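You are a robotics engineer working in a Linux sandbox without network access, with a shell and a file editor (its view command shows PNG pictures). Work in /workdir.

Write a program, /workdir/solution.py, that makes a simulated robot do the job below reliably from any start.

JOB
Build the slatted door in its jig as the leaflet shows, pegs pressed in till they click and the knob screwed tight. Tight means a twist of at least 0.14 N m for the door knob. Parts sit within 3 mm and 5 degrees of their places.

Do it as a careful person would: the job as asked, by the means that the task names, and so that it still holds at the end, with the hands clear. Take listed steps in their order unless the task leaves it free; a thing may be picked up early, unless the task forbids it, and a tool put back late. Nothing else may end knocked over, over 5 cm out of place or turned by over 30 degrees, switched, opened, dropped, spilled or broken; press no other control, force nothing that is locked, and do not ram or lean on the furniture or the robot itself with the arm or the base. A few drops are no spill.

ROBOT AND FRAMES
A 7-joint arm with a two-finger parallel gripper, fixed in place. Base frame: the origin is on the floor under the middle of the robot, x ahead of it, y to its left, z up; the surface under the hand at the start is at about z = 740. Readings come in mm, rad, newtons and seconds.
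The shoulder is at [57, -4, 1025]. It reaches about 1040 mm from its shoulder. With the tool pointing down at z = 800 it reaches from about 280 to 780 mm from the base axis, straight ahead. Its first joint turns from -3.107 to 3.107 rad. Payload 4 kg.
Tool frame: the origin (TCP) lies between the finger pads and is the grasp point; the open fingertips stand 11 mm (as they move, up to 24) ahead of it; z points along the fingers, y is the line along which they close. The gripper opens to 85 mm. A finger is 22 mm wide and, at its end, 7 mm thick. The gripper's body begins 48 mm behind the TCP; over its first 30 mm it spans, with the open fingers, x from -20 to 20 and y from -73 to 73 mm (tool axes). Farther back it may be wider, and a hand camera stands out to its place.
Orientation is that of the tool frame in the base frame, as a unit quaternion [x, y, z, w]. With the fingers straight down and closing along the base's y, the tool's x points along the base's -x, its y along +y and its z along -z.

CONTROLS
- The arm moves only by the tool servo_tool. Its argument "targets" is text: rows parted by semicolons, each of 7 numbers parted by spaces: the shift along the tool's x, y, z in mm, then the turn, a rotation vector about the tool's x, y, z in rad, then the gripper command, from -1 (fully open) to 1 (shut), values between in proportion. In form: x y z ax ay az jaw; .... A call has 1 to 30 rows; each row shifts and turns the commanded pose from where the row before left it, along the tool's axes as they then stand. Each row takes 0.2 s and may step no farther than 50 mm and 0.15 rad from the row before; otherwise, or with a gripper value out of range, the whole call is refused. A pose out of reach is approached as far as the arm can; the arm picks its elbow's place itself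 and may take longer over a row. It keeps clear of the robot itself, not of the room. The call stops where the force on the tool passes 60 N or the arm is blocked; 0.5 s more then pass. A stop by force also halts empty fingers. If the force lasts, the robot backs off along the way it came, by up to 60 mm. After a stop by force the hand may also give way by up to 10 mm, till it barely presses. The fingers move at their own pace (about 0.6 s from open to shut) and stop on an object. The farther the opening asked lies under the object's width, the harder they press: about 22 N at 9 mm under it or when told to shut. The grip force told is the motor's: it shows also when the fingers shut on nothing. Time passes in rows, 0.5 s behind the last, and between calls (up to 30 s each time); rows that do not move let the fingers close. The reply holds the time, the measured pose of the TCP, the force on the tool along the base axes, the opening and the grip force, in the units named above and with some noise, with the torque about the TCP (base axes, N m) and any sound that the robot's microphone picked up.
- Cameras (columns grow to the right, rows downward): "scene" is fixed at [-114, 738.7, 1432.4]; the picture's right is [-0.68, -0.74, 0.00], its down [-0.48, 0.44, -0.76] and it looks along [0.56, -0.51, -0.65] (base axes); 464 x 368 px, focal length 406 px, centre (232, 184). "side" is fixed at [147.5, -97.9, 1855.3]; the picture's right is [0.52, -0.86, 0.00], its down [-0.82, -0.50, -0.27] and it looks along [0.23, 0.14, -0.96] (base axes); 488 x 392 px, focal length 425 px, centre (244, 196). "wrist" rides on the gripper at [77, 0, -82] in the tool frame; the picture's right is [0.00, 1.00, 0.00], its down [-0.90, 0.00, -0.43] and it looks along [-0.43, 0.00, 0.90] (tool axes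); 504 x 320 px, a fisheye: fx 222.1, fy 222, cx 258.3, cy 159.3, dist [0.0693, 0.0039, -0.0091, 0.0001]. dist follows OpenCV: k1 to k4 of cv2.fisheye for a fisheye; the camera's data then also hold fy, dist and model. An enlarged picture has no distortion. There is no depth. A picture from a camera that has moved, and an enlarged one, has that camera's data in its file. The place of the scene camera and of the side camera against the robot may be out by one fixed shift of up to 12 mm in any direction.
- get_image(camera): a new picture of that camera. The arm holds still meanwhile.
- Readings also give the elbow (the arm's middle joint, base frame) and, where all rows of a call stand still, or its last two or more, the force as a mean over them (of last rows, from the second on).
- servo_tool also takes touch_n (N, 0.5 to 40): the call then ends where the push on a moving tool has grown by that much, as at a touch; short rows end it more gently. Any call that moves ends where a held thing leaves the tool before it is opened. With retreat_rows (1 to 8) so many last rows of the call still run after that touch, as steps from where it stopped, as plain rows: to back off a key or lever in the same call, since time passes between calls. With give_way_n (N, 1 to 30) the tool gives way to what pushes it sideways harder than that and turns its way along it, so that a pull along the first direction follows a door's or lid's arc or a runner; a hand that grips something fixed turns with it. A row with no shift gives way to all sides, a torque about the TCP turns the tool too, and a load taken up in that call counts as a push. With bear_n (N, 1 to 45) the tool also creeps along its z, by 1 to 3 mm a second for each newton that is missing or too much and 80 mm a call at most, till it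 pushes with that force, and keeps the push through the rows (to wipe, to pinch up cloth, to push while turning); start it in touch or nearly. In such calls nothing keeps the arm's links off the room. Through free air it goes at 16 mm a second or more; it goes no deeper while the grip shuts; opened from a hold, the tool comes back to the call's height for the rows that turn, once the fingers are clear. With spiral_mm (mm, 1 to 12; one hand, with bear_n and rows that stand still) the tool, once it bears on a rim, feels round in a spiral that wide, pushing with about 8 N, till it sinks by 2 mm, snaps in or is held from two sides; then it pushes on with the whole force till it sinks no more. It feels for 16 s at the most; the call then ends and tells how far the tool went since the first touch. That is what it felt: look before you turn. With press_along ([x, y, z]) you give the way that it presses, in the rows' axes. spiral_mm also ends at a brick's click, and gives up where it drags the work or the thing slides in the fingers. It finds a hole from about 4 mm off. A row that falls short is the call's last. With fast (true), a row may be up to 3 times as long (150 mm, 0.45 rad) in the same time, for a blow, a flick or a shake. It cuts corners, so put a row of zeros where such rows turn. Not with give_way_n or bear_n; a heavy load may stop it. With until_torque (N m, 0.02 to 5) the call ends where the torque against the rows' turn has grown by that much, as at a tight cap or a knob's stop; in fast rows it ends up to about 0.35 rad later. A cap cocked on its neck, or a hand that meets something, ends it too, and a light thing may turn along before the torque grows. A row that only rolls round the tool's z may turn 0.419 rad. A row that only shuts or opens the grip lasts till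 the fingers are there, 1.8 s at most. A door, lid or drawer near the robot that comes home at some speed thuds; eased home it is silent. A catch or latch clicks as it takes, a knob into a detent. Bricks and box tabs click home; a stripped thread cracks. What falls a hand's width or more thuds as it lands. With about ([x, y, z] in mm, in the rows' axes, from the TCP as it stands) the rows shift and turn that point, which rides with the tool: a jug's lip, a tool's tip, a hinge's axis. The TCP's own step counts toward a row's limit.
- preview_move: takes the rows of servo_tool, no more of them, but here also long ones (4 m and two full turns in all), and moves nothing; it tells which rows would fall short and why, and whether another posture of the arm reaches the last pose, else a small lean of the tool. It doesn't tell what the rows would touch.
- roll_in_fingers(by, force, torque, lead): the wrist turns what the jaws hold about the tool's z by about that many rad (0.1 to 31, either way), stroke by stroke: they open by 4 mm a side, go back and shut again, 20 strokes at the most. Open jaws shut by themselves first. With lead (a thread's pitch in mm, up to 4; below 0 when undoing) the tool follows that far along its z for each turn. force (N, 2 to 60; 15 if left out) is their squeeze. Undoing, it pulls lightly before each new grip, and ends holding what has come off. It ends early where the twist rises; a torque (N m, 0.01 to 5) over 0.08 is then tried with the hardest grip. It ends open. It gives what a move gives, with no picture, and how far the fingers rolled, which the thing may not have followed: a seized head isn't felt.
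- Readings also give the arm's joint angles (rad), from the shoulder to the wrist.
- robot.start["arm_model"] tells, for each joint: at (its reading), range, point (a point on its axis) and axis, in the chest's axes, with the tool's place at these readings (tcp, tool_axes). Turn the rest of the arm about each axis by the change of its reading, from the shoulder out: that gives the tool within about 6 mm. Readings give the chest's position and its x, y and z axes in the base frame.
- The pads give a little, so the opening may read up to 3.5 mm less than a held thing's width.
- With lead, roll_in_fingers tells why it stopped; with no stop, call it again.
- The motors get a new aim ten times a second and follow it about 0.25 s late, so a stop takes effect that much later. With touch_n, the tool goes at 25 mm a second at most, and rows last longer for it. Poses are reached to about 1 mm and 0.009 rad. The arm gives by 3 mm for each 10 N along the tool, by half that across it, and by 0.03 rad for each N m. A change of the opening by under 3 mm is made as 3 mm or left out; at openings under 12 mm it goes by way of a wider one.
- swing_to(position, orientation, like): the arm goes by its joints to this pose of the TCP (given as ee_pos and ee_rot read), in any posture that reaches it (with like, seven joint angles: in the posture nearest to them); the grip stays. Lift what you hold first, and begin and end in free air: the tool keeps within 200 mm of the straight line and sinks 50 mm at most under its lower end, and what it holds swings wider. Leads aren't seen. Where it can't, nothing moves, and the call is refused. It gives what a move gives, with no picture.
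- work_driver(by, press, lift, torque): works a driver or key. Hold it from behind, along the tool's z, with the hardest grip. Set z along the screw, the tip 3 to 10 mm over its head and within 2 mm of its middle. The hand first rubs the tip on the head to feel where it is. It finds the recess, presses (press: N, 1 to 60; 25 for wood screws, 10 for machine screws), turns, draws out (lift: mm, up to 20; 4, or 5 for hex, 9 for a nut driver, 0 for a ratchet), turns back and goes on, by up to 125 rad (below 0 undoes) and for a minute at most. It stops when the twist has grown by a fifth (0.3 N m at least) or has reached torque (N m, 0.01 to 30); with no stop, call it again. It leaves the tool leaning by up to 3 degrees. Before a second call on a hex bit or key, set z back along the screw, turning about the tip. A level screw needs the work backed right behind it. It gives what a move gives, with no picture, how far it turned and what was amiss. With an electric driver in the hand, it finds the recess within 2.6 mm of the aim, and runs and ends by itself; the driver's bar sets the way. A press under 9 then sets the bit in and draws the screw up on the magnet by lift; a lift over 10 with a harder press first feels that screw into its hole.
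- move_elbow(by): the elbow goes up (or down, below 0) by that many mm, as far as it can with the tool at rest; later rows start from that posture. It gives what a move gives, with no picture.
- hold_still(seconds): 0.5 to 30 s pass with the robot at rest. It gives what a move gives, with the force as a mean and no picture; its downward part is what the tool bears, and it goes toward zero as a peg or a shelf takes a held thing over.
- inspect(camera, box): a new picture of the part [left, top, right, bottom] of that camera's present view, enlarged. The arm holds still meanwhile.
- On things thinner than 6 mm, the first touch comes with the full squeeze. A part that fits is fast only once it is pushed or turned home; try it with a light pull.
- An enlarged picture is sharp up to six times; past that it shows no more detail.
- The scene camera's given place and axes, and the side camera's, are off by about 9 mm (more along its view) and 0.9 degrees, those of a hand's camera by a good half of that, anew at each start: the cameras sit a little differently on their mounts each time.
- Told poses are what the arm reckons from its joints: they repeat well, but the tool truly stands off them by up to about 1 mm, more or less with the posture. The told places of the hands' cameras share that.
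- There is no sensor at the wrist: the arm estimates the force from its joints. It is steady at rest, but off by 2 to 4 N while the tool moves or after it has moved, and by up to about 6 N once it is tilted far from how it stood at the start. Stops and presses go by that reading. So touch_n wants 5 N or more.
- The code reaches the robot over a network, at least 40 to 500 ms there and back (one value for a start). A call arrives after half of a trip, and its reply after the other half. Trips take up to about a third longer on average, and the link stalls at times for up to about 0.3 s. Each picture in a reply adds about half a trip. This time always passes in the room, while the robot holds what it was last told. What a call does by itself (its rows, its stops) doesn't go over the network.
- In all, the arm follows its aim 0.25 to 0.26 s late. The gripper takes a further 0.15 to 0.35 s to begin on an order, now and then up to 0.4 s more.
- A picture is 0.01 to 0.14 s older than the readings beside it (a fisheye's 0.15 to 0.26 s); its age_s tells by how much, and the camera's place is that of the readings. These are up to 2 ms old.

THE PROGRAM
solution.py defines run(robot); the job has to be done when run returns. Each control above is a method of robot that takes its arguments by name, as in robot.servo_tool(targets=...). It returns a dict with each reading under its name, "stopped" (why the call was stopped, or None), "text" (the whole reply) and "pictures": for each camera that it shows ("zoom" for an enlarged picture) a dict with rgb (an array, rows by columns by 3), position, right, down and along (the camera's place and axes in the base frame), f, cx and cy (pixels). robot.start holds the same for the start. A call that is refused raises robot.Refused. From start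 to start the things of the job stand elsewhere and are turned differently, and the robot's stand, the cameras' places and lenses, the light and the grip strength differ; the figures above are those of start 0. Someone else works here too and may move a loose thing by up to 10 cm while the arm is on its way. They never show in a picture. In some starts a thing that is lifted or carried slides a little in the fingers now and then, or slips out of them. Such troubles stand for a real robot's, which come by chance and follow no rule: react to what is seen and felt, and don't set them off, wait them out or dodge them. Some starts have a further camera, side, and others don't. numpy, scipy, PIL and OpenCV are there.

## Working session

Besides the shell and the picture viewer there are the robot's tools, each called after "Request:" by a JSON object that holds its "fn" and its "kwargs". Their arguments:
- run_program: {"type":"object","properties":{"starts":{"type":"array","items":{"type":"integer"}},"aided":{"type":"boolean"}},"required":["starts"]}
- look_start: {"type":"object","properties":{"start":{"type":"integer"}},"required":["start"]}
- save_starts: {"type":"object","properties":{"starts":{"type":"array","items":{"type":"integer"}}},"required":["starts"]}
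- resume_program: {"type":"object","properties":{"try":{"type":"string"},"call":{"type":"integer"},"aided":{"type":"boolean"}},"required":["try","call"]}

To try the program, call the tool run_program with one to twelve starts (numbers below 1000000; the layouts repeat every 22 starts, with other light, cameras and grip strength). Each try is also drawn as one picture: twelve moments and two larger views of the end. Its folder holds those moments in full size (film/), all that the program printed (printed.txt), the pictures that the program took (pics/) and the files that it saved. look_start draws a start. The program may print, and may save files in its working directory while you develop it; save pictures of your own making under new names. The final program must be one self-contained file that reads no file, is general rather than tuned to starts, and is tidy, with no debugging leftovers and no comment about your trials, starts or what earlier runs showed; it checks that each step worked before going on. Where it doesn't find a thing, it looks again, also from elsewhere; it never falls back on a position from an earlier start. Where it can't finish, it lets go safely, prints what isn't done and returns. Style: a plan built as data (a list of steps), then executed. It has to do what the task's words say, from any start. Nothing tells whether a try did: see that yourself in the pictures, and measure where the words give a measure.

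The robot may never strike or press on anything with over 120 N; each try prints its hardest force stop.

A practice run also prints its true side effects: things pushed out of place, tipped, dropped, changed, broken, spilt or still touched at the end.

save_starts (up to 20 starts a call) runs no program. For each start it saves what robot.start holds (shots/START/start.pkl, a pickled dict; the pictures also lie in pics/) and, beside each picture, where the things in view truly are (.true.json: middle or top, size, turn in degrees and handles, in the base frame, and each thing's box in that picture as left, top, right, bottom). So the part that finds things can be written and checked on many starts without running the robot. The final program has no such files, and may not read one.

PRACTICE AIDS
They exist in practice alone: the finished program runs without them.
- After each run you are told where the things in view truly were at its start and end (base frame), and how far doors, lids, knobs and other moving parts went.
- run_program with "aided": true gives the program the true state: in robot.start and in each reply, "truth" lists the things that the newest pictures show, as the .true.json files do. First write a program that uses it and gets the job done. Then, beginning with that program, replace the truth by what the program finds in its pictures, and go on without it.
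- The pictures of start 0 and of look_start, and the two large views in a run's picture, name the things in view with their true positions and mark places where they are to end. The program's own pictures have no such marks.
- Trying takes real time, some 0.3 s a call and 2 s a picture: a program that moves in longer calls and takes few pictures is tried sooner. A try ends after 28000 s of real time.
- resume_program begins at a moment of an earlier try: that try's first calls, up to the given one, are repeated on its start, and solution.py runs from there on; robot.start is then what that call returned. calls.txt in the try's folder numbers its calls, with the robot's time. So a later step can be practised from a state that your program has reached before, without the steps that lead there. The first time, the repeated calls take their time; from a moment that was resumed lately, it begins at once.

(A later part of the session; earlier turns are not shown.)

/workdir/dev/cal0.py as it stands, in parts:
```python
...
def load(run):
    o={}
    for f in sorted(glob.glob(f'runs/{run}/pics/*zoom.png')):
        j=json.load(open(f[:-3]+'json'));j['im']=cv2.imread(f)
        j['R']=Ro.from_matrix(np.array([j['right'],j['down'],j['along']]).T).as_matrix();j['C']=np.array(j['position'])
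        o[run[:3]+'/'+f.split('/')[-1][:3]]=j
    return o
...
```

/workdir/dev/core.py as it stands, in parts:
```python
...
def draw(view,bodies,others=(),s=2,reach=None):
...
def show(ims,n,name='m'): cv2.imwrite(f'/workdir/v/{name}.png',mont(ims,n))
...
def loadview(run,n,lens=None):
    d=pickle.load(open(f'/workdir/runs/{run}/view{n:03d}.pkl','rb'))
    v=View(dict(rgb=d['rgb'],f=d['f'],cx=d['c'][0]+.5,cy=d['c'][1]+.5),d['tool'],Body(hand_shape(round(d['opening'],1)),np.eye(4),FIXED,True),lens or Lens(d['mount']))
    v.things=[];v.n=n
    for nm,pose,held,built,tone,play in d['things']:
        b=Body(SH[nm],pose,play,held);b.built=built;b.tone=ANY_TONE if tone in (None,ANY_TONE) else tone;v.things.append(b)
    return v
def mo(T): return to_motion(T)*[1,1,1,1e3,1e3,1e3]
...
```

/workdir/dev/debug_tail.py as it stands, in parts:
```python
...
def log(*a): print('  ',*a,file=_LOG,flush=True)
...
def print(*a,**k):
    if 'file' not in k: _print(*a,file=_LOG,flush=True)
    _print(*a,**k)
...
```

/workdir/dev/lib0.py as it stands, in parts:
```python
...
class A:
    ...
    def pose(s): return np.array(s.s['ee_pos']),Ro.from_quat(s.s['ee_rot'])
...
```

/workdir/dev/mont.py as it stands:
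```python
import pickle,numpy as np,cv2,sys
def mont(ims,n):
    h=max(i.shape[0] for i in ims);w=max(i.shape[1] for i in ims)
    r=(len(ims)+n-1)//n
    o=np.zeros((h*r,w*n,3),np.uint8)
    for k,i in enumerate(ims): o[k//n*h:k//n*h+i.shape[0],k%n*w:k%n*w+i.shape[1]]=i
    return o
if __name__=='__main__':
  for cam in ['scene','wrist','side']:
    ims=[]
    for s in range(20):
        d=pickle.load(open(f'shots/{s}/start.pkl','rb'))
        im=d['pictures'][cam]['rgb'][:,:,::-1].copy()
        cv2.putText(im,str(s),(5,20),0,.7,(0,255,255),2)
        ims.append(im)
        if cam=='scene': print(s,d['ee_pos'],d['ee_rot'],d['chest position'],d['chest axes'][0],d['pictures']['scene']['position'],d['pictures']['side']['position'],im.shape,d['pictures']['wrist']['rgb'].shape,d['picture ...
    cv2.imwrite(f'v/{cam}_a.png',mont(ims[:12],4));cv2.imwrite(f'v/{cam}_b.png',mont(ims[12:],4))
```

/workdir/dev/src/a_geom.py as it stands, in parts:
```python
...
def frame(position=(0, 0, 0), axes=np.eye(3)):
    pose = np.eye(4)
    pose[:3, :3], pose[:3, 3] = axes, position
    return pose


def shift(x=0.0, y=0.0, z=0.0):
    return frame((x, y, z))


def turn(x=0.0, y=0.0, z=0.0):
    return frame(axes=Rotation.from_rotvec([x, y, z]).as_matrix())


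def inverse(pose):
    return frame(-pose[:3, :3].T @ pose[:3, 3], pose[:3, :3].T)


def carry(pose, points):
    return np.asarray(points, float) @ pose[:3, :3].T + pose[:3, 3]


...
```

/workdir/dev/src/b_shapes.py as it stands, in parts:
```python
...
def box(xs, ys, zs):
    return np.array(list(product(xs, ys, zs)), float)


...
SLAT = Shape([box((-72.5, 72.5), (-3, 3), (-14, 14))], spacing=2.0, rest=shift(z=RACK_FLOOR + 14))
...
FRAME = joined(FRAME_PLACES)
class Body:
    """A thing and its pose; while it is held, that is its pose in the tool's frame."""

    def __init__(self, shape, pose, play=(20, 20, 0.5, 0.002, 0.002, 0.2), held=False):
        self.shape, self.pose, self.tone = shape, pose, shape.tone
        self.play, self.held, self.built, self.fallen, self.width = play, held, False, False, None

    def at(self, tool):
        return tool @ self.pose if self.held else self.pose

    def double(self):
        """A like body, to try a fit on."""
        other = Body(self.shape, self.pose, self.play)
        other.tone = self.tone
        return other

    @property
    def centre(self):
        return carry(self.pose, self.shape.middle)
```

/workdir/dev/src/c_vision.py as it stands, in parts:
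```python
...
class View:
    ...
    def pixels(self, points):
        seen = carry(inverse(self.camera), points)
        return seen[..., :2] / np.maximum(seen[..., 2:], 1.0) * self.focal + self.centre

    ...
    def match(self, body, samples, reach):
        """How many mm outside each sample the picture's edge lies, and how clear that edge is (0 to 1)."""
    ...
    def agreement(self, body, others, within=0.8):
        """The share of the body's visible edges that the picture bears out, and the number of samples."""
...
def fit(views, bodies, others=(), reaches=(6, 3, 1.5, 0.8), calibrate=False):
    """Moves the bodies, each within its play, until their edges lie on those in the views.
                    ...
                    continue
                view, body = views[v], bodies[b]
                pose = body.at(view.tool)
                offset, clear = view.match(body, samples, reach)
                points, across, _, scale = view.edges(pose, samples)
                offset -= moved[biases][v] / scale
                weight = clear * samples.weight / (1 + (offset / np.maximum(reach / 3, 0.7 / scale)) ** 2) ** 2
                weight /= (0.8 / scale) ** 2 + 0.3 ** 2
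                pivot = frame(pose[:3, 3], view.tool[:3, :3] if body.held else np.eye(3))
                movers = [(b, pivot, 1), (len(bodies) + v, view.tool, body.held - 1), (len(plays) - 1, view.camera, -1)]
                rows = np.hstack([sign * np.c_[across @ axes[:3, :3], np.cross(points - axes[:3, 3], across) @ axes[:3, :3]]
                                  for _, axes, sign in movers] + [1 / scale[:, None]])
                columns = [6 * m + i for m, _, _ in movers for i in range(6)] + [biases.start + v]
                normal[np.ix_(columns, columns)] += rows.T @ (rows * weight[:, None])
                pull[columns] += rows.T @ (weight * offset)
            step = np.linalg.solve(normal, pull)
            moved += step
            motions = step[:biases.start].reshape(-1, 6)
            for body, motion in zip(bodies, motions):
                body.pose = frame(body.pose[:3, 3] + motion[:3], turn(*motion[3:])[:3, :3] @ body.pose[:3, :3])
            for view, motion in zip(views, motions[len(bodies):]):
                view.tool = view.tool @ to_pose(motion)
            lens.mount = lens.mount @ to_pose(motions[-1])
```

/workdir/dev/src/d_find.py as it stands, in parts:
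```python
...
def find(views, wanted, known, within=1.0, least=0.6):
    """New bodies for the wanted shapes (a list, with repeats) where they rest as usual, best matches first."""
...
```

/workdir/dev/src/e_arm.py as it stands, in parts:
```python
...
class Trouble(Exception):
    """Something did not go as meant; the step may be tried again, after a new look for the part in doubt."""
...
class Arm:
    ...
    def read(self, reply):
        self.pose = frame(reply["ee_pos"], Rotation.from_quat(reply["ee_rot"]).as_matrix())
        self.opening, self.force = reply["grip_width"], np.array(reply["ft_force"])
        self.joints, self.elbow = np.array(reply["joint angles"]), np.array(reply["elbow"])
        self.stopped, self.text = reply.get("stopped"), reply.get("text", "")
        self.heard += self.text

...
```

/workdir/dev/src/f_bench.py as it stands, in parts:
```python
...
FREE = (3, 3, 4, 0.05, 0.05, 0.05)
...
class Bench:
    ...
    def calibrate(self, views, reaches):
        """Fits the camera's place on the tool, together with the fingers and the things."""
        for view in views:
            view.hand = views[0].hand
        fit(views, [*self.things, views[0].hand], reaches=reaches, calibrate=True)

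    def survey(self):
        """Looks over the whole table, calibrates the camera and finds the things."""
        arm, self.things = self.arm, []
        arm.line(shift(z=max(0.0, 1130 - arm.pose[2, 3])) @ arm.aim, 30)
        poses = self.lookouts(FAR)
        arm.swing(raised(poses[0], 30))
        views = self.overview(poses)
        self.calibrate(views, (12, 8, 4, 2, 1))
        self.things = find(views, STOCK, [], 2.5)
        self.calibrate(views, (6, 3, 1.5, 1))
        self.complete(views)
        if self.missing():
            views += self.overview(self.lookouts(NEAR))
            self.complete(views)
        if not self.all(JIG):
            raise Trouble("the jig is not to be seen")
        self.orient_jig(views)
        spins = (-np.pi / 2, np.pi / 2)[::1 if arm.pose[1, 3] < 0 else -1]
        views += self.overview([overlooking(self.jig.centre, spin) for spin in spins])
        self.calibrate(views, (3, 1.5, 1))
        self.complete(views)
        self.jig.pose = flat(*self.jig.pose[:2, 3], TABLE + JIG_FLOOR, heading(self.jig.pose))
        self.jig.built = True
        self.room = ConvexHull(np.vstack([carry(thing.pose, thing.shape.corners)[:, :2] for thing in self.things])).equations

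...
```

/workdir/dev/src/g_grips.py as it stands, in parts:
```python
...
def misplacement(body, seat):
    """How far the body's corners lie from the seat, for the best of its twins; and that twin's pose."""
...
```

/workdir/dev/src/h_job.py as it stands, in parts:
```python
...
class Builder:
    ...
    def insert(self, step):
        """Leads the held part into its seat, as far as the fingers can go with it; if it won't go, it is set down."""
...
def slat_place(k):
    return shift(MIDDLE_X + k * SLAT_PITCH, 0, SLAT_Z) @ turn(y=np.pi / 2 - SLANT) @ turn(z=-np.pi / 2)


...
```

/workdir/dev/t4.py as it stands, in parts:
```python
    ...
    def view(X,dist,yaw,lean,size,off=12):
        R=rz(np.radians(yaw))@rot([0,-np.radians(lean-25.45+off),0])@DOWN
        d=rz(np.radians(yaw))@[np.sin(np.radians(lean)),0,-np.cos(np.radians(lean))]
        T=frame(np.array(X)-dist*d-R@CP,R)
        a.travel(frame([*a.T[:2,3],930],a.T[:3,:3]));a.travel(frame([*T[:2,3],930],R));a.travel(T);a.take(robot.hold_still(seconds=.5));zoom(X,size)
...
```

View /workdir/v/m.png

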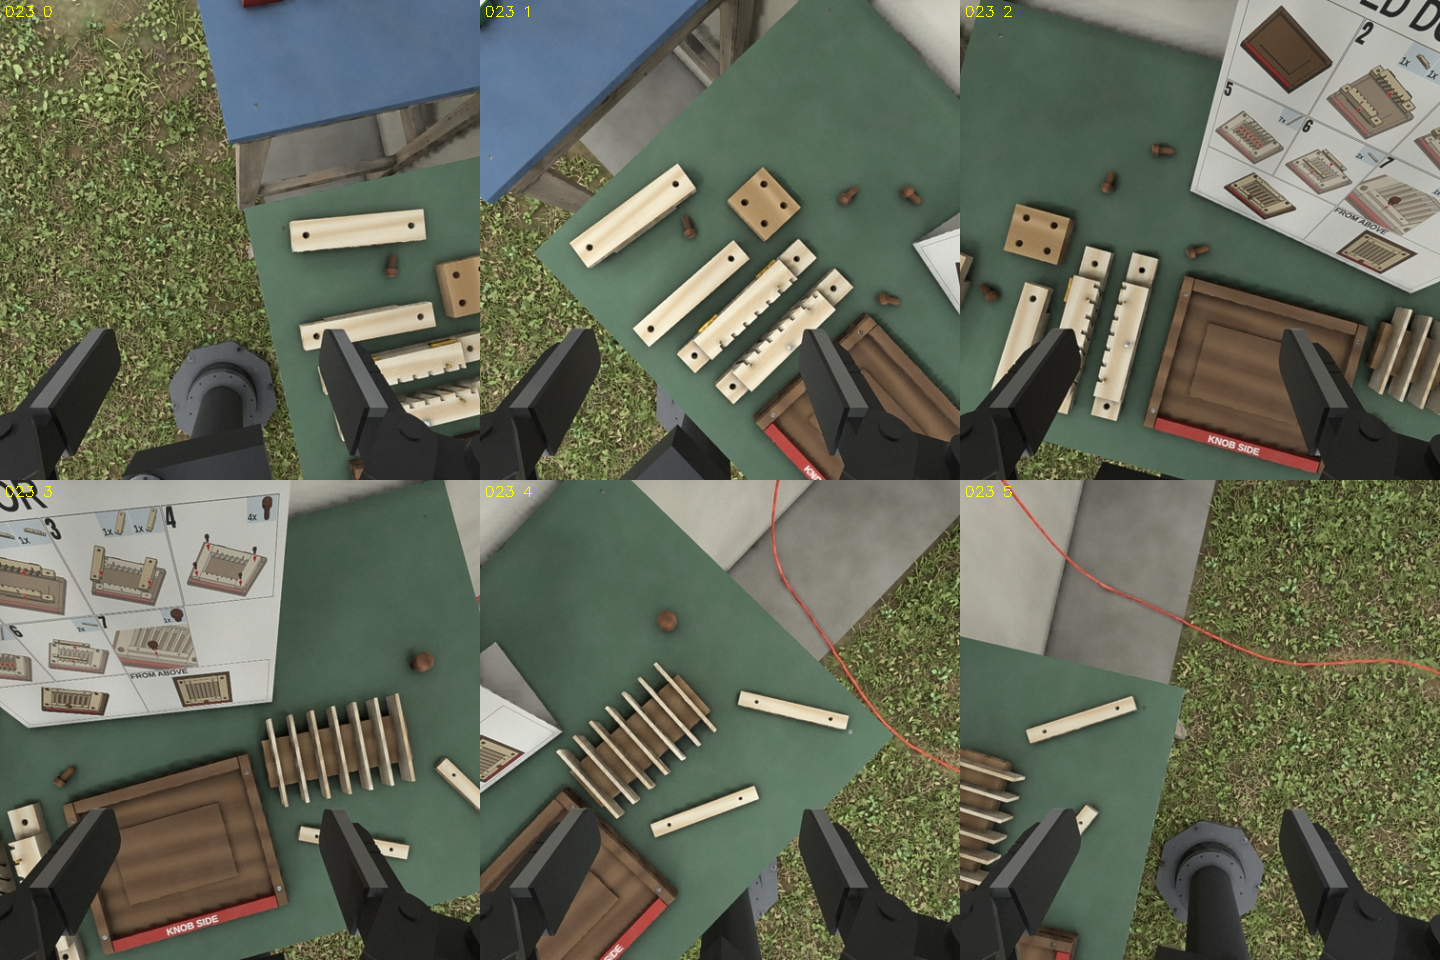

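```bash
cd /workdir; cat > dev/k1.py <<'E'
import sys;sys.path.insert(0,'/workdir/dev')
from core import *
for run in sorted(glob.glob('/workdir/runs/02[03]_start*')):
    r=run.split('/')[-1]
    v0=loadview(r,0);told=v0.lens.mount.copy()
    vs=[v0]+[loadview(r,n,v0.lens) for n in range(1,6)]
    for v in vs: v.hand=vs[0].hand
    fit(vs,[vs[0].hand],reaches=(12,8,4,2,1),calibrate=True)
    final=pickle.load(open(run+'/state01.pkl','rb'))['mount']
    print(r,'first',mo(inverse(told)@v0.lens.mount),'final',mo(inverse(told)@final),[round(v.agreement(v.hand,[])[0],2) for v in vs], vs[0].agreement(vs[0].hand,[])[1])
E
python3 dev/k1.py
```

```text
020_start0 first [  1.12  -5.23  -1.8  -14.28  -5.23  -9.73] final [  1.07  -5.12  -1.79 -12.23  -5.06 -10.28] [np.float64(0.9), np.float64(0.97), np.float64(0.97), np.float64(0.93), np.float64(0.96), np.float64(1.0)] 122
020_start2 first [-0.04  1.1  -1.06 -1.37 -6.43  1.45] final [-0.22  1.51 -1.29  2.49 -5.18  0.67] [np.float64(1.0), np.float64(0.94), np.float64(0.99), np.float64(0.97), np.float64(1.0), np.float64(1.0)] 119
020_start3 first [  1.82  -1.26  -0.55  -2.76 -12.64   2.39] final [  2.27  -1.18  -0.48  -1.1  -15.94   3.91] [np.float64(0.94), np.float64(0.99), np.float64(0.98), np.float64(0.9), np.float64(0.86), np.float64(0.99)] 121
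020_start4 first [ 2.82  1.14  5.91  6.66 -2.86 -2.9 ] final [ 2.67  1.29  5.9   9.14 -1.91 -3.8 ] [np.float64(1.0), np.float64(1.0), np.float64(0.97), np.float64(0.99), np.float64(0.95), np.float64(1.0)] 123
020_start7 first [ 3.04  2.08 -3.53  2.93 -2.36 -9.62] final [ 2.99  2.16 -3.53  4.14 -1.92 -9.65] [np.float64(1.0), np.float64(1.0), np.float64(0.99), np.float64(0.94), np.float64(0.93), np.float64(0.91)] 117
020_start8 first [-3.35  4.33  4.66 -9.33 -7.48 -1.77] final [-3.56  4.35  4.74 -8.45 -5.76 -2.2 ] [np.float64(0.98), np.float64(0.96), np.float64(0.99), np.float64(0.99), np.float64(0.98), np.float64(1.0)] 122
023_start1 first [ -3.44  -3.94  10.05 -13.27   5.59   7.39] final [ -3.26  -3.86  10.09 -10.64   4.14   7.77] [np.float64(0.96), np.float64(1.0), np.float64(0.93), np.float64(0.99), np.float64(0.93), np.float64(0.96)] 124
023_start10 first [ 0.61 -0.85  2.15 -1.84  2.49 -0.79] final [ 0.56 -0.74  2.07 -1.01  2.85 -0.97] [np.float64(1.0), np.float64(0.97), np.float64(1.0), np.float64(0.99), np.float64(0.96), np.float64(0.95)] 122
023_start11 first [ 0.32  5.02 -1.53  5.16 -6.25  4.8 ] final [ 0.58  5.3  -1.59  8.21 -8.58  4.65] [np.float64(1.0), np.float64(0.95), np.float64(0.99), np.float64(1.0), np.float64(0.93), np.float64(1.0)] 116
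023_start12 first [-3.54  2.43  1.15 -3.75  1.27  0.57] final [-3.46  2.62  1.03 -2.16  0.76  0.92] [np.float64(1.0), np.float64(0.93), np.float64(1.0), np.float64(0.94), np.float64(0.97), np.float64(0.99)] 119
023_start13 first [ 3.79  1.44  4.13 -4.94 -3.35 -0.26] final [ 3.71  1.62  4.07 -2.62 -2.43  0.13] [np.float64(1.0), np.float64(0.98), np.float64(0.99), np.float64(0.96), np.float64(0.91), np.float64(1.0)] 122
023_start14 first [-0.97  1.72 -8.62 -4.91 -4.35 -1.58] final [  0.42   2.74 -16.13  -0.36   2.59 -15.58] [np.float64(0.24), np.float64(0.16), np.float64(0.12), np.float64(0.12), np.float64(0.08), np.float64(0.22)] 113
023_start15 first [-0.97 -1.33  5.88  2.25 -7.25  0.44] final [-1.03 -1.28  5.83  2.57 -6.64  0.61] [np.float64(1.0), np.float64(0.98), np.float64(0.97), np.float64(0.97), np.float64(0.88), np.float64(0.98)] 124
023_start16 first [-3.01  3.19 -3.92  0.36 -4.84 -2.41] final [-3.23  3.27 -3.91  1.22 -3.28 -3.15] [np.float64(0.98), np.float64(0.95), np.float64(0.97), np.float64(1.0), np.float64(0.95), np.float64(0.96)] 115
023_start17 first [-3.36  0.16 10.37 -1.52 -3.59 -1.28] final [-3.51  0.28 10.32 -0.37 -1.85 -0.85] [np.float64(1.0), np.float64(0.98), np.float64(0.98), np.float64(0.95), np.float64(0.95), np.float64(0.97)] 124
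023_start5 first [ 2.14 -2.31  1.43 -4.43  5.64 -2.09] final [ 2.4  -2.13  1.4  -2.1   3.5  -1.51] [np.float64(1.0), np.float64(0.98), np.float64(0.99), np.float64(0.99), np.float64(0.95), np.float64(0.97)] 122
023_start6 first [ 2.22  4.57  6.38  7.36 -2.93  3.97] final [ 2.35  4.61  6.39  8.24 -4.35  3.71] [np.float64(0.96), np.float64(0.92), np.float64(0.97), np.float64(0.96), np.float64(0.97), np.float64(0.95)] 123
023_start9 first [ -3.45   4.68 -12.3   -1.05  -5.29   4.12] final [ -3.41   5.04 -12.34   3.01  -5.33   4.7 ] [np.float64(0.96), np.float64(0.87), np.float64(0.98), np.float64(1.0), np.float64(0.96), np.float64(1.0)] 110
```

```bash
cd /workdir; cat > dev/k2.py <<'E'
import sys;sys.path.insert(0,'/workdir/dev')
from core import *
r='023_start14'
v0=loadview(r,0);told=v0.lens.mount.copy()
vs=[v0]+[loadview(r,n,v0.lens) for n in range(1,6)]
hand=v0.hand
for v in vs: v.hand=hand
ims=[draw(vs[1],[hand],s=1)]
for d in [(0,0,0),(0,0,10),(0,0,-10),(0,0,20),(0,0,-20),(7,0,0),(-7,0,0),(0,7,0),(0,-7,0)]:
    t=time.time();v0.lens.mount=told@shift(*d);hand.pose=np.eye(4)
    fit(vs,[hand],reaches=(12,8,4,2,1),calibrate=True)
    print(d,mo(inverse(told)@v0.lens.mount),np.round([v.agreement(hand,[])[0] for v in vs],2),time.time()-t)
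show(ims,1)
E
python3 dev/k2.py
```

```text
(0, 0, 0) [-0.97  1.72 -8.62 -4.91 -4.35 -1.58] [0.24 0.16 0.12 0.12 0.08 0.22] 0.09771323204040527
(0, 0, 10) [ -3.01   0.19  17.92   7.21  41.93 -68.97] [0.65 0.61 0.71 0.64 0.57 0.66] 0.09623456001281738
(0, 0, -10) [ -3.79  -1.4  -15.93  11.76  28.93 -81.95] [0.66 0.47 0.65 0.52 0.54 0.57] 0.08180761337280273
(0, 0, 20) [ -2.76  -0.05  18.11   5.01  40.16 -67.31] [0.65 0.61 0.7  0.64 0.57 0.66] 0.09072685241699219
(0, 0, -20) [ -3.24  -0.18 -16.78  21.66  23.73 -83.2 ] [0.68 0.48 0.63 0.54 0.55 0.58] 0.07959270477294922
(7, 0, 0) [ 8.88 -1.58  5.67 -2.35  6.21 -2.83] [1.   0.91 0.99 0.95 0.89 0.97] 0.08906722068786621
(-7, 0, 0) [ -0.41  -5.31  -6.45   4.71 -50.15 -15.96] [0.22 0.27 0.11 0.09 0.15 0.08] 0.09049534797668457
(0, 7, 0) [ 11.85   8.32  -9.67  51.88 -70.27 -96.08] [0.54 0.33 0.39 0.4  0.41 0.39] 0.08070755004882812
(0, -7, 0) [-0.53 -7.96 -4.56 -3.87 11.8  23.14] [0.11 0.15 0.1  0.05 0.02 0.  ] 0.08689332008361816
```

```bash
cd /workdir; python3 - <<'E'
p='dev/src/f_bench.py';s=open(p).read()
s=s.replace('''    def survey(self):''','''    def find_fingers(self, views):
        """Finds the camera's place on the tool from the fingers alone, setting out from ever farther guesses."""
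        rated = []
        for guess in sorted(box(*[np.linspace(-11, 11, 5)] * 2, np.linspace(-16, 16, 5)), key=np.linalg.norm):
            self.lens.mount, views[0].hand.pose = self.told_mount @ frame(guess), np.eye(4)
            self.calibrate(views, (12, 8, 4, 2, 1))
            rated.append((np.mean([view.agreement(view.hand, ())[0] for view in views]), self.lens.mount))
            if rated[-1][0] > 0.88:
                break
        share, self.lens.mount = max(rated, key=lambda pair: pair[0])
        log("fingers", len(rated), share, mo(inverse(self.told_mount) @ self.lens.mount))
        if share < 0.7:
            raise Trouble("the fingers are not to be made out")

    def survey(self):''')
s=s.replace('''        self.calibrate(views, (12, 8, 4, 2, 1))
        self.things = find(''','''        self.find_fingers(views)
        self.things = find(''')
open(p,'w').write(s)
E
awk '/STEP 10 /,/STEP 12 /' runs/023_start1/log.txt | grep -v -E "confirm|elbow|out of reach" | cut -c1-200 | head -150
```

```text
   STEP 10 put in slat 1 call 201 t 439.3 real 730
   spot SLAT 52 1.00/147 [0.4 0.7 0.0 | 0 -0 -1]
   choice 11.7 [6. 7. 3.] stance [553.34  -0.66 789.27  -0.     0.     0.88] q [-0.66  0.85  0.    1.44  0.    0.86 -2.26]
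   gripped 5.9 err [-0.1 -0.3 0.2 | 4 -4 -2] [-0.7  0.6  0.4]
   TRUTH before SLAT d [ 0.7  0.6 -0.9] yaw 89.0 180 tilt 129 40
   held 53 [0.91] [-0.1 -0.1 -0.1 | -0 -2 2]
   door 53 drift [0.1 -0.2 -0.4 | 0 -1 1] FRAM 0.95/204 [0.13 0.13 0.01]
   down [-0.7 -2.9  0.2] [-0.0 -0.4 3.1 | -2 4 3] None
   TRUTH before SLAT d [ 0.2  1.1 -0.2] yaw 89.0 180 tilt 130 40
   held 54 [0.93] [0.1 0.1 -0.1 | 0 4 0]
   proud 3.8 short 3
   door 55 drift [-0.1 0.1 -0.2 | -1 -1 0] FRAM 0.91/488 [ 0.18 -0.2   0.01]
   check 55 0.96/133 [-0.6 1.7 -0.8 | 12 -16 -15]
   check 55 0.85/136 [-0.5 0.3 0.9 | 27 -16 -15]
   TRUTH placed SLAT d [-0.3  1.   1.2] yaw 90.0 180 tilt 130 39
   misfit 3.6
   fallen SLAT [56, 57, 58] 0.77 [618.03 -28.51 755.15] up [ 0.01 -0.19  0.98] 0.77 [618.03 -28.51 755.15] up [-0.01 -0.19 -0.98]
   search [56, 57, 58] missing []
put in slat 1: the part is not in its place
   spot SLAT 59 0.29/150 [-0.0 -1.3 -0.3 | -0 2 -9]
put in slat 1: the part was not where it had been
   fallen SLAT [60, 61, 62] 0.67 [426.87 -26.38 768.37] up [ 0.01 -0.33  0.94] 0.67 [419.18 -26.38 768.63] up [ 0.02 -0.33  0.94]
   search [60, 61, 62] missing ['SLAT']
   search [63, 64, 65, 66, 67, 68] missing ['SLAT']
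   fallen SLAT [69, 70, 71] 0.28 [843.09 -24.39 777.28] up [ 0.56 -0.27  0.78] 0.28 [636.41 -11.9  757.95] up [ 0.01  0.5  -0.86]
   search [69, 70, 71] missing ['SLAT']
   fallen SLAT [72, 73, 74] 0.81 [433.12 -23.29 770.75] up [ 0.    0.64 -0.77] 0.81 [433.12 -23.29 770.75] up [-0.    0.64  0.77]
   search [72, 73, 74] missing []
   door 75 drift [0.0 0.0 -0.1 | -1 -0 0] FRAM 0.90/517 [0.01 0.03 0.  ]
   check 75 0.96/133 [-0.7 1.5 -1.1 | 12 -17 -14]
   check 75 0.93/136 [-2.1 0.7 -0.0 | 23 -17 -14]
   TRUTH placed SLAT d [-0.3  0.8  1.3] yaw 90.0 180 tilt 130 39
   misfit 3.6
   fallen SLAT [76, 77, 78] 0.76 [617.92 -28.84 755.46] up [-0.01 -0.19 -0.98] 0.76 [617.99 -28.79 755.42] up [ 0.01 -0.19  0.98]
   search [76, 77, 78] missing []
put in slat 1: the part is not in its place
   spot SLAT 79 0.34/150 [0.0 -1.3 0.3 | 0 2 10]
put in slat 1: the part was not where it had been
   fallen SLAT [80, 81, 82] 0.67 [433.41 -25.69 768.33] up [0.   0.39 0.92] 0.64 [432.13 -26.63 767.87] up [-0.01 -0.32  0.95]
   search [80, 81, 82] missing ['SLAT']
   search [83, 84, 85, 86, 87, 88] missing ['SLAT']
   fallen SLAT [89, 90, 91] 0.25 [ 654.28 -142.93  755.67] up [0.   0.65 0.76] 0.24 [ 653.88 -142.68  755.35] up [-0.    0.63 -0.78]
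   search [89, 90, 91] missing ['SLAT']
   fallen SLAT [92, 93, 94] 0.80 [429.13 -23.06 770.91] up [-0.   -0.64 -0.77] 0.80 [429.11 -23.06 770.91] up [-0.    0.64  0.77]
   search [92, 93, 94] missing []
   spot SLAT 95 0.90/145 [-0.9 0.2 -0.3 | -0 -2 -0]
   choice 11.7 [6. 7. 3.] stance [370.78  -0.11 792.16   0.68   0.08   0.11] q [-0.57  0.81  0.    1.89 -0.69  0.99 -2.02]
   gripped 5.9 err [0.2 -0.0 0.4 | -1 2 4] [-0.9 -0.4  0.8]
   TRUTH before SLAT d [-3.5  0.3  1.8] yaw 90.0 180 tilt 51 40
   held 96 [0.88] [-0.2 -0.1 -0.2 | -0 -6 1]
   door 96 drift [0.1 -0.3 -0.3 | 0 -1 1] FRAM 0.97/207 [-0.05  0.11  0.01]
   [763.5] [435.1, -48.4, 801.9] 5.9 stopped in row 5: TOUCH
   down [-0.9 -1.2  1.7] [-3.8 -0.6 14.1 | 4 19 -2] stopped in row 5: the force on the tool changed by as much a
   TRUTH before SLAT d [-3.6  0.9 -0.8] yaw 110.0 179 tilt 50 40
   held 97 [0.69] [0.0 0.1 0.1 | 0 -4 -9]
   proud 15.0 short 3
   stage [429.9  276.5  754.72] 9.7
   [775.0] [430.4, 276.2, 796.5] 5.9 stopped in row 9: TOUCH
   fallen SLAT [98, 99, 100] 0.95 [430.04 281.82 754.42] up [-0.   -0.03  1.  ] 0.95 [430.03 281.81 754.4 ] up [-0.    0.03 -1.  ]
   search [98, 99, 100] missing []
put in slat 1: the part did not go in as it was held
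   spot SLAT 101 0.94/150 [-0.6 0.3 0.1 | 0 0 1]
   choice 11.7 [6. 7. 3.] stance [464.07   0.65 781.84  -0.02  -0.02   0.91] q [ 0.66  0.71  0.    1.81  0.03  0.61 -2.27]
   gripped 5.9 err [-0.1 -0.4 -0.2 | 2 -1 1] [-0.7  0.  -0.2]
   TRUTH before SLAT d [-0.8  0.2 -0.1] yaw 90.0 180 tilt 51 40
   held 102 [0.9] [-0.1 -0.2 -0.0 | -0 -3 2]
   door 102 drift [0.0 -0.4 -0.3 | 0 -1 1] FRAM 0.96/206 [-0.08  0.06  0.01]
   down [ 2.9 -1.9  2.7] [-1.7 0.0 3.2 | 1 10 2] None
   TRUTH before SLAT d [-0.5  0.9 -0.1] yaw 95.0 180 tilt 50 40
   held 103 [0.81] [0.0 0.1 -0.1 | 0 -0 -3]
   proud 4.0 short 3
   door 104 drift [-0.1 -0.2 -0.4 | -1 0 0] FRAM 0.90/489 [-0.26 -0.15  0.01]
   check 104 0.99/131 [-0.3 1.1 -0.8 | 13 -6 -9]
   check 104 0.96/136 [-0.6 0.8 -0.4 | 16 -6 -9]
   TRUTH placed SLAT d [-0.1  0.5  0.7] yaw 90.0 180 tilt 50 39
   misfit 2.3
   STEP 11 put in slat 2 call 379 t 842.5 real 1339
   spot SLAT 105 1.00/150 [-0.8 -0.4 -0.0 | 0 0 -1]
   choice 11.7 [6. 7. 3.] stance [580.71  -0.7  789.15  -0.     0.     4.06] q [-0.7   0.9   0.    1.32  0.    0.93  0.92]
   gripped 5.9 err [0.5 0.5 -0.4 | -2 0 -2] [-0.7  0.7 -0.1]
   TRUTH before SLAT d [0.2 0.2 0.7] yaw 90.0 180 tilt 49 40
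   held 106 [0.9] [0.0 -0.2 -0.2 | -0 4 -1]
   door 106 drift [0.1 -0.3 -0.4 | 0 -0 0] FRAM 0.94/248 [0.07 0.18 0.01]
   down [-1.  -0.6  0.2] [0.0 -0.3 3.0 | 2 1 -1] None
   TRUTH before SLAT d [0.2 0.4 0.3] yaw 90.0 180 tilt 50 40
   held 107 [0.76] [-0.0 0.1 -0.2 | 0 2 0]
   proud 3.3 short 3
   door 108 drift [-0.2 0.0 -0.2 | -1 1 0] FRAM 0.92/504 [ 0.03 -0.22  0.  ]
   check 108 0.95/136 [-0.5 1.4 -0.9 | 15 -14 -17]
   check 108 0.85/136 [-0.1 -0.0 0.8 | 30 -16 -18]
   TRUTH placed SLAT d [-0.3  0.7  1.1] yaw 90.0 180 tilt 50 39
   misfit 3.5
   fallen SLAT [109, 110, 111] 0.80 [621.75 -53.04 754.62] up [ 0.01 -0.22  0.97] 0.78 [620.02 -42.32 755.03] up [-0.01  0.21  0.98]
   search [109, 110, 111] missing []
put in slat 2: the part is not in its place
   spot SLAT 112 0.24/150 [0.0 -1.2 -0.3 | 0 -2 7]
put in slat 2: the part was not where it had been
   fallen SLAT [113, 114, 115] 0.59 [429.53 -51.27 770.19] up [0.   0.34 0.94] 0.55 [420.12 -52.36 767.59] up [-0.01 -0.33  0.94]
   search [113, 114, 115] missing ['SLAT']
   search [116, 117, 118, 119, 120, 121] missing ['SLAT']
   fallen SLAT [122, 123, 124] 0.51 [638.16 -20.62 771.18] up [-0.01  0.49  0.87] 0.41 [638.25 -20.65 771.46] up [ 0.01  0.49 -0.87]
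   search [122, 123, 124] missing ['SLAT']
   fallen SLAT [125, 126, 127] 0.49 [ 526.27 -390.11  794.77] up [ 0.01 -0.22  0.98] 0.49 [ 537.8  -376.31  818.08] up [-0.01  0.36  0.93]
   search [125, 126, 127] missing ['SLAT']
   fallen SLAT [128, 129, 130] 0.70 [429.7  -50.82 769.11] up [0.   0.48 0.88] 0.69 [429.7  -50.82 769.11] up [ 0.   -0.48 -0.88]
   search [128, 129, 130] missing ['SLAT']
   fallen SLAT [131, 132, 133] 0.71 [640.2  -11.37 742.73] up [0.   0.99 0.12] 0.33 [640.57 -11.97 743.97] up [-0.    1.    0.05]
   search [131, 132, 133] missing ['SLAT']
   fallen SLAT [134, 135, 136] 0.86 [429.38 -49.4  769.82] up [-0.    0.63  0.78] 0.85 [432.71 -49.46 769.89] up [ 0.   -0.63  0.78]
   search [134, 135, 136] missing []
   door 137 drift [-0.2 0.1 -0.1 | -1 1 0] FRAM 0.90/552 [ 0.11 -0.23  0.  ]
   check 137 0.85/138 [1.7 0.9 -0.2 | 16 -12 -13]
   check 137 0.85/139 [1.9 0.5 0.4 | 23 -13 -14]
   TRUTH placed SLAT d [ 2.3  0.8 -0.5] yaw 90.0 180 tilt 50 39
   misfit 2.8
   STEP 12 put in slat 3 call 475 t 1078.1 real 1686
```

```bash
cd /workdir; cat > dev/k3.py <<'E'
import sys;sys.path.insert(0,'/workdir/dev')
from core import *
ims=[]
for a in sys.argv[1:]:
    r,ns=a.split(':')
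    for n in ns.split(','):
        v=loadview(r,int(n));fr=[b for b in v.things if b.shape is FRAME]
        fit([v],fr,v.things,(4,2,1,.6))
        b=min([b for b in v.things if b.shape is SLAT and not b.built],key=lambda b:np.linalg.norm(b.centre-fr[0].centre))
        seat=min([fr[0].pose@slat_place(k) for k in range(-3,4)],key=lambda s:np.linalg.norm(s[:3,3]-b.centre))
        t=Body(SLAT,seat,FREE);oth=[x for x in v.things if x is not b]
        im=draw(v,[t],oth,s=2);px=v.pixels(carry(seat,SLAT.corners))*2
        x0,y0=np.maximum(px.min(0)-40,0).astype(int);x1,y1=(px.max(0)+40).astype(int)
        raw=cv2.resize(v.rgb[:,:,::-1].astype(np.uint8),None,fx=2,fy=2,interpolation=cv2.INTER_CUBIC)
        for i in (raw,im):
            c=i[y0:y1,x0:x1]
            if c.shape[0]>c.shape[1]: c=np.ascontiguousarray(np.rot90(c))
            ims.append(cv2.resize(c,(900,int(900*c.shape[0]/c.shape[1]))))
show(ims,2)
E
python3 dev/k3.py 023_start1:55,108,104; for s in 11 15; do grep -B12 -A22 "the part is not in its place" runs/023_start$s/log.txt | grep -v -E "confirm|elbow|out of reach" | cut -c1-200; done
```

```text
   door 67 drift [0.1 -0.0 -0.9 | -1 0 -0] FRAM 0.92/525 [-0.04  0.09  0.03]
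   check 67 1.00/131 [1.0 1.6 -1.4 | 17 -6 -5]
   check 67 0.91/138 [1.0 0.7 -0.2 | 25 -7 -5]
   TRUTH placed SLAT d [0.2 1.  1.6] yaw 90.0 180 tilt 50 39
   misfit 3.1
   fallen SLAT [68, 69, 70] 0.84 [533.57  50.52 767.69] up [0.   0.56 0.83] 0.83 [533.56  50.51 767.67] up [-0.   -0.56  0.83]
   search [68, 69, 70] missing []
put in slat 2: the part is not in its place
   spot SLAT 71 0.25/144 [0.6 1.0 -0.2 | -1 1 -2]
put in slat 2: the part was not where it had been
   fallen SLAT [72, 73, 74] 0.74 [531.29  50.83 769.72] up [ 0.    0.63 -0.78] 0.73 [543.2   50.87 769.5 ] up [-0.    0.63  0.78]
   search [72, 73, 74] missing ['SLAT']
   search [75, 76, 77, 78, 79, 80] missing ['SLAT']
   fallen SLAT [81, 82, 83] 0.92 [533.64  50.73 768.75] up [ 0.    0.62 -0.78] 0.92 [533.64  50.73 768.75] up [-0.    0.62  0.78]
   door 78 drift [0.1 -0.0 -0.4 | -0 -1 0] FRAM 0.92/555 [-0.    0.07  0.01]
   check 78 0.99/129 [0.8 1.4 -1.5 | 24 -9 -2]
   check 78 0.99/129 [0.8 1.2 -1.1 | 27 -6 0]
   TRUTH placed SLAT d [ 0.9 -0.1  1.4] yaw 90.0 -180 tilt 130 39
   misfit 3.0
   fallen SLAT [79, 80, 81] 0.80 [482.31 -51.71 766.77] up [0.   0.45 0.89] 0.76 [482.46 -51.61 766.81] up [-0.   -0.45  0.89]
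   search [79, 80, 81] missing []
put in slat 4: the part is not in its place
   spot SLAT 82 0.68/144 [0.8 0.3 0.0 | -0 0 1]
   choice 11.4 [6. 4. 3.] stance [428.35  -0.15 791.42   0.46   0.07   0.16] q [-0.45  0.77  0.    1.77 -0.54  0.89 -2.28]
   gripped 7.7 err [-0.5 0.8 0.7 | -6 -2 1] [1.  1.7 1.5]
put in slat 4: the fingers did not close on the part
   fallen SLAT [83, 84, 85] 0.95 [483.59 -50.14 769.03] up [-0.   -0.63  0.78] 0.92 [483.59 -50.14 769.02] up [ 0.   -0.63 -0.78]
   search [83, 84, 85] missing []
   door 86 drift [0.1 0.1 -0.4 | 0 -1 -0] FRAM 0.92/574 [0.08 0.06 0.01]
   check 86 0.95/134 [0.0 1.1 -0.9 | 25 -12 -5]
   check 86 0.99/129 [0.9 1.6 -1.5 | 25 -9 -3]
   TRUTH placed SLAT d [0.9 0.  1.5] yaw 90.0 -180 tilt 130 39
   misfit 3.2
   fallen SLAT [87, 88, 89] 0.95 [483.42 -50.16 768.52] up [-0.   -0.63  0.78] 0.92 [482.68 -49.89 767.49] up [0.   0.63 0.78]
```

View /workdir/v/m.png

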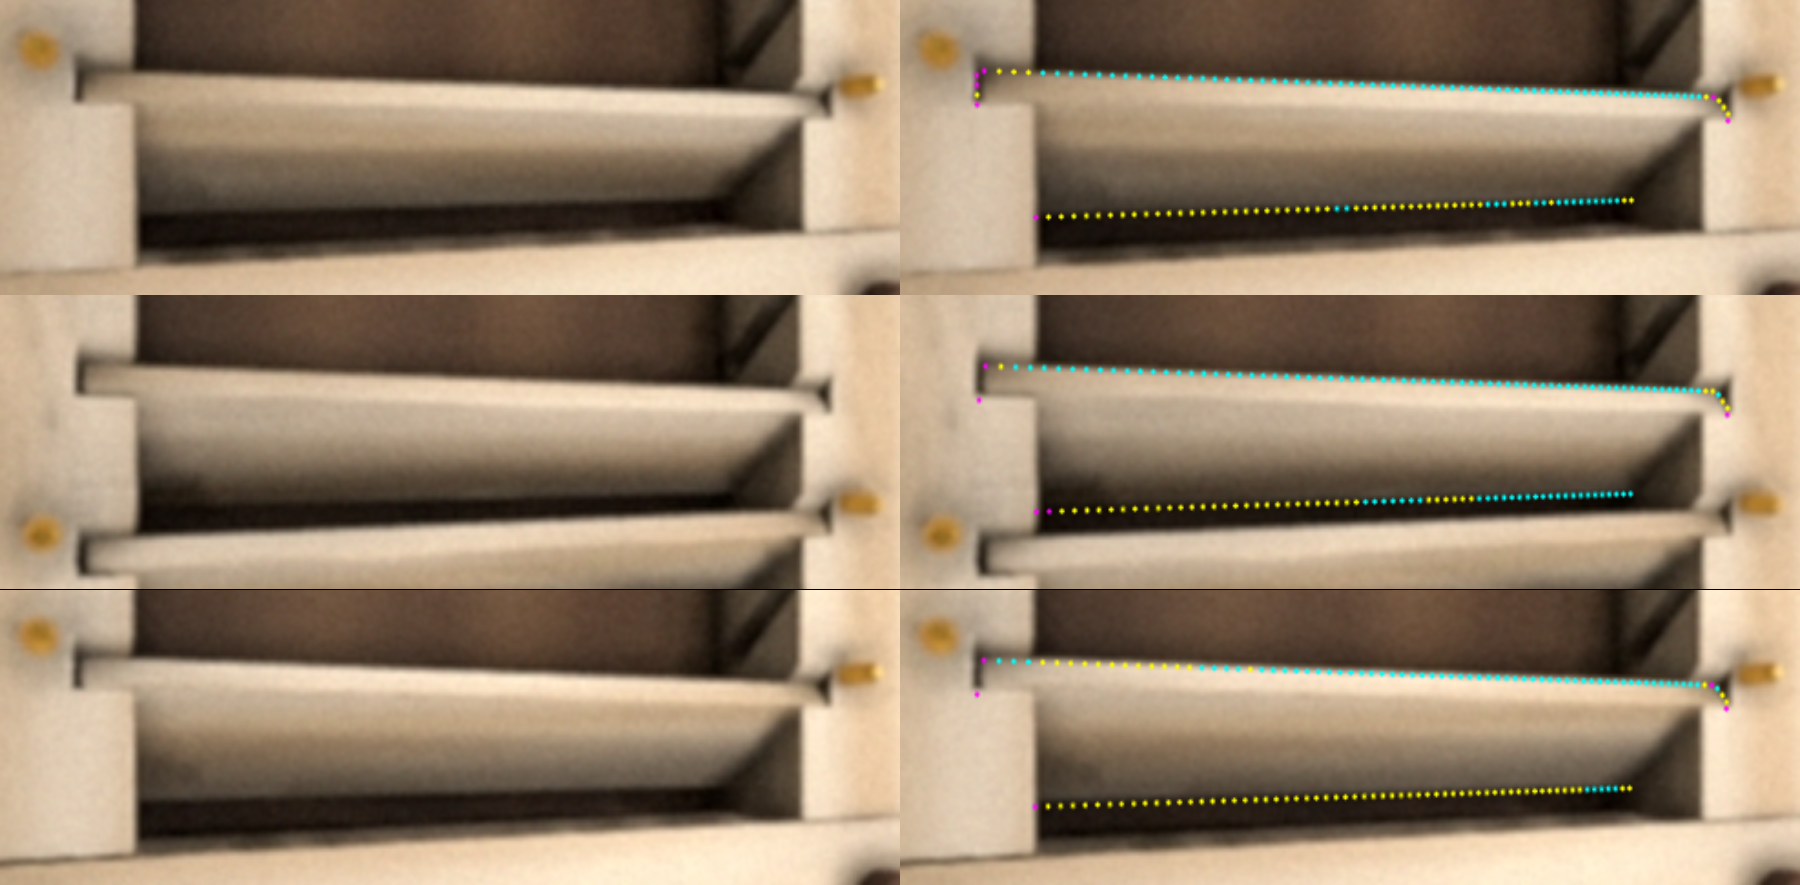

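```bash
cd /workdir; python3 - <<'E'
p='dev/src/c_vision.py';s=open(p).read()
s=s.replace('''                pivot = frame(pose[:3, 3], view.tool[:3, :3] if body.held else np.eye(3))''','''                pivot = frame(pose[:3, 3], view.tool[:3, :3] if body.held else body.guide)''')
s=s.replace('''                body.pose = frame(body.pose[:3, 3] + motion[:3], turn(*motion[3:])[:3, :3] @ body.pose[:3, :3])''','''                along, about = motion.reshape(2, 3) @ body.guide.T
                body.pose = frame(body.pose[:3, 3] + along, turn(*about)[:3, :3] @ body.pose[:3, :3])''')
open(p,'w').write(s)
p='dev/src/b_shapes.py';s=open(p).read()
s=s.replace('''    """A thing and its pose; while it is held, that is its pose in the tool's frame."""

    def __init__(self, shape, pose, play=(20, 20, 0.5, 0.002, 0.002, 0.2), held=False):
        self.shape, self.pose, self.tone = shape, pose, shape.tone''','''    """A thing, its pose (in the tool's frame while it is held) and its play along and about the guiding axes."""

    def __init__(self, shape, pose, play=(20, 20, 0.5, 0.002, 0.002, 0.2), held=False, guide=np.eye(3)):
        self.shape, self.pose, self.tone, self.guide = shape, pose, shape.tone, guide''')
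open(p,'w').write(s)
E
cat > dev/k4.py <<'E'
import sys,re;sys.path.insert(0,'/workdir/dev')
from core import *
PL=(0.5,0.3,4,0.015,0.05,0.003)
res=[]
for run in sorted(glob.glob('/workdir/runs/023_start*')):
    r=run.split('/')[-1];step=None;seen=set()
    for l in open(run+'/log.txt'):
        m=re.match(r'\s+STEP (\d+)',l)
        if m: step=int(m[1])
        m=re.match(r'\s+check (\d+)',l)
        if m and 10<=step<=16 and m[1] not in seen:
            seen.add(m[1]);v=loadview(r,int(m[1]));fr=[b for b in v.things if b.shape is FRAME]
            fit([v],fr,v.things,(4,2,1,.6));seat=fr[0].pose@slat_place(step-13)
            b=min([b for b in v.things if b.shape is SLAT and not b.built],key=lambda b:np.linalg.norm(b.centre-seat[:3,3]))
            oth=[x for x in v.things if x is not b];o=[]
            for z in (0,3,6):
                t=Body(SLAT,seat@shift(z=z),PL,guide=seat[:3,:3]);fit([v],[t],oth,(3,1.5,.8))
                o.append((v.agreement(t,oth)[0],misplacement(t,seat)[0],mo(inverse(seat)@t.pose)))
            best=max(o,key=lambda x:x[0]);res.append((best[1],best[0]))
            if best[1]>1.7 or best[0]<.85: print(r,step,m[1],*['%.2f %.1f %s'%x for x in o])
res=np.array(res);print(len(res),np.percentile(res,[0,10,50,90,100],axis=0))
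E
python3 dev/k4.py
```

```text
023_start1 13 148 0.83 0.3 [-0.11  0.1  -0.01  7.2  -3.13 -0.04] 0.83 0.4 [-0.12  0.09  0.14  7.39 -3.14 -0.03] 0.15 7.9 [ 0.01  0.    6.98 -0.14 12.56 -0.06]
023_start1 14 219 0.83 0.3 [-0.08  0.08 -0.2   7.59 -0.58 -0.16] 0.81 0.3 [-0.05  0.05  0.15  8.43 -0.86 -0.25] 0.76 0.7 [-0.01  0.01  0.56  9.62 -1.04 -0.27]
023_start1 15 223 0.83 0.3 [ 0.09  0.07 -0.25  4.21  0.19 -0.68] 0.77 0.2 [ 0.04  0.03  0.08  5.33  0.66 -0.49] 0.35 11.3 [ -0.01   0.03  10.3    1.01 -14.38   0.06]
023_start6 10 59 0.81 0.4 [-0.06  0.09 -0.03  8.63 -3.64 -0.04] 0.77 0.6 [-0.03  0.05  0.27  9.91 -4.06 -0.23] 0.77 0.8 [-0.02  0.03  0.47 10.37 -4.02 -0.16]
023_start9 10 70 0.82 0.2 [ 0.07  0.06  0.08  4.87  0.96 -0.18] 0.82 0.5 [ 0.04  0.03  0.34  5.53  1.26 -0.08] 0.82 0.7 [0.03 0.   0.55 5.85 1.43 0.04]
83 [[0.22 0.81]
 [0.33 0.86]
 [0.76 0.9 ]
 [1.15 0.95]
 [1.65 0.97]]
```

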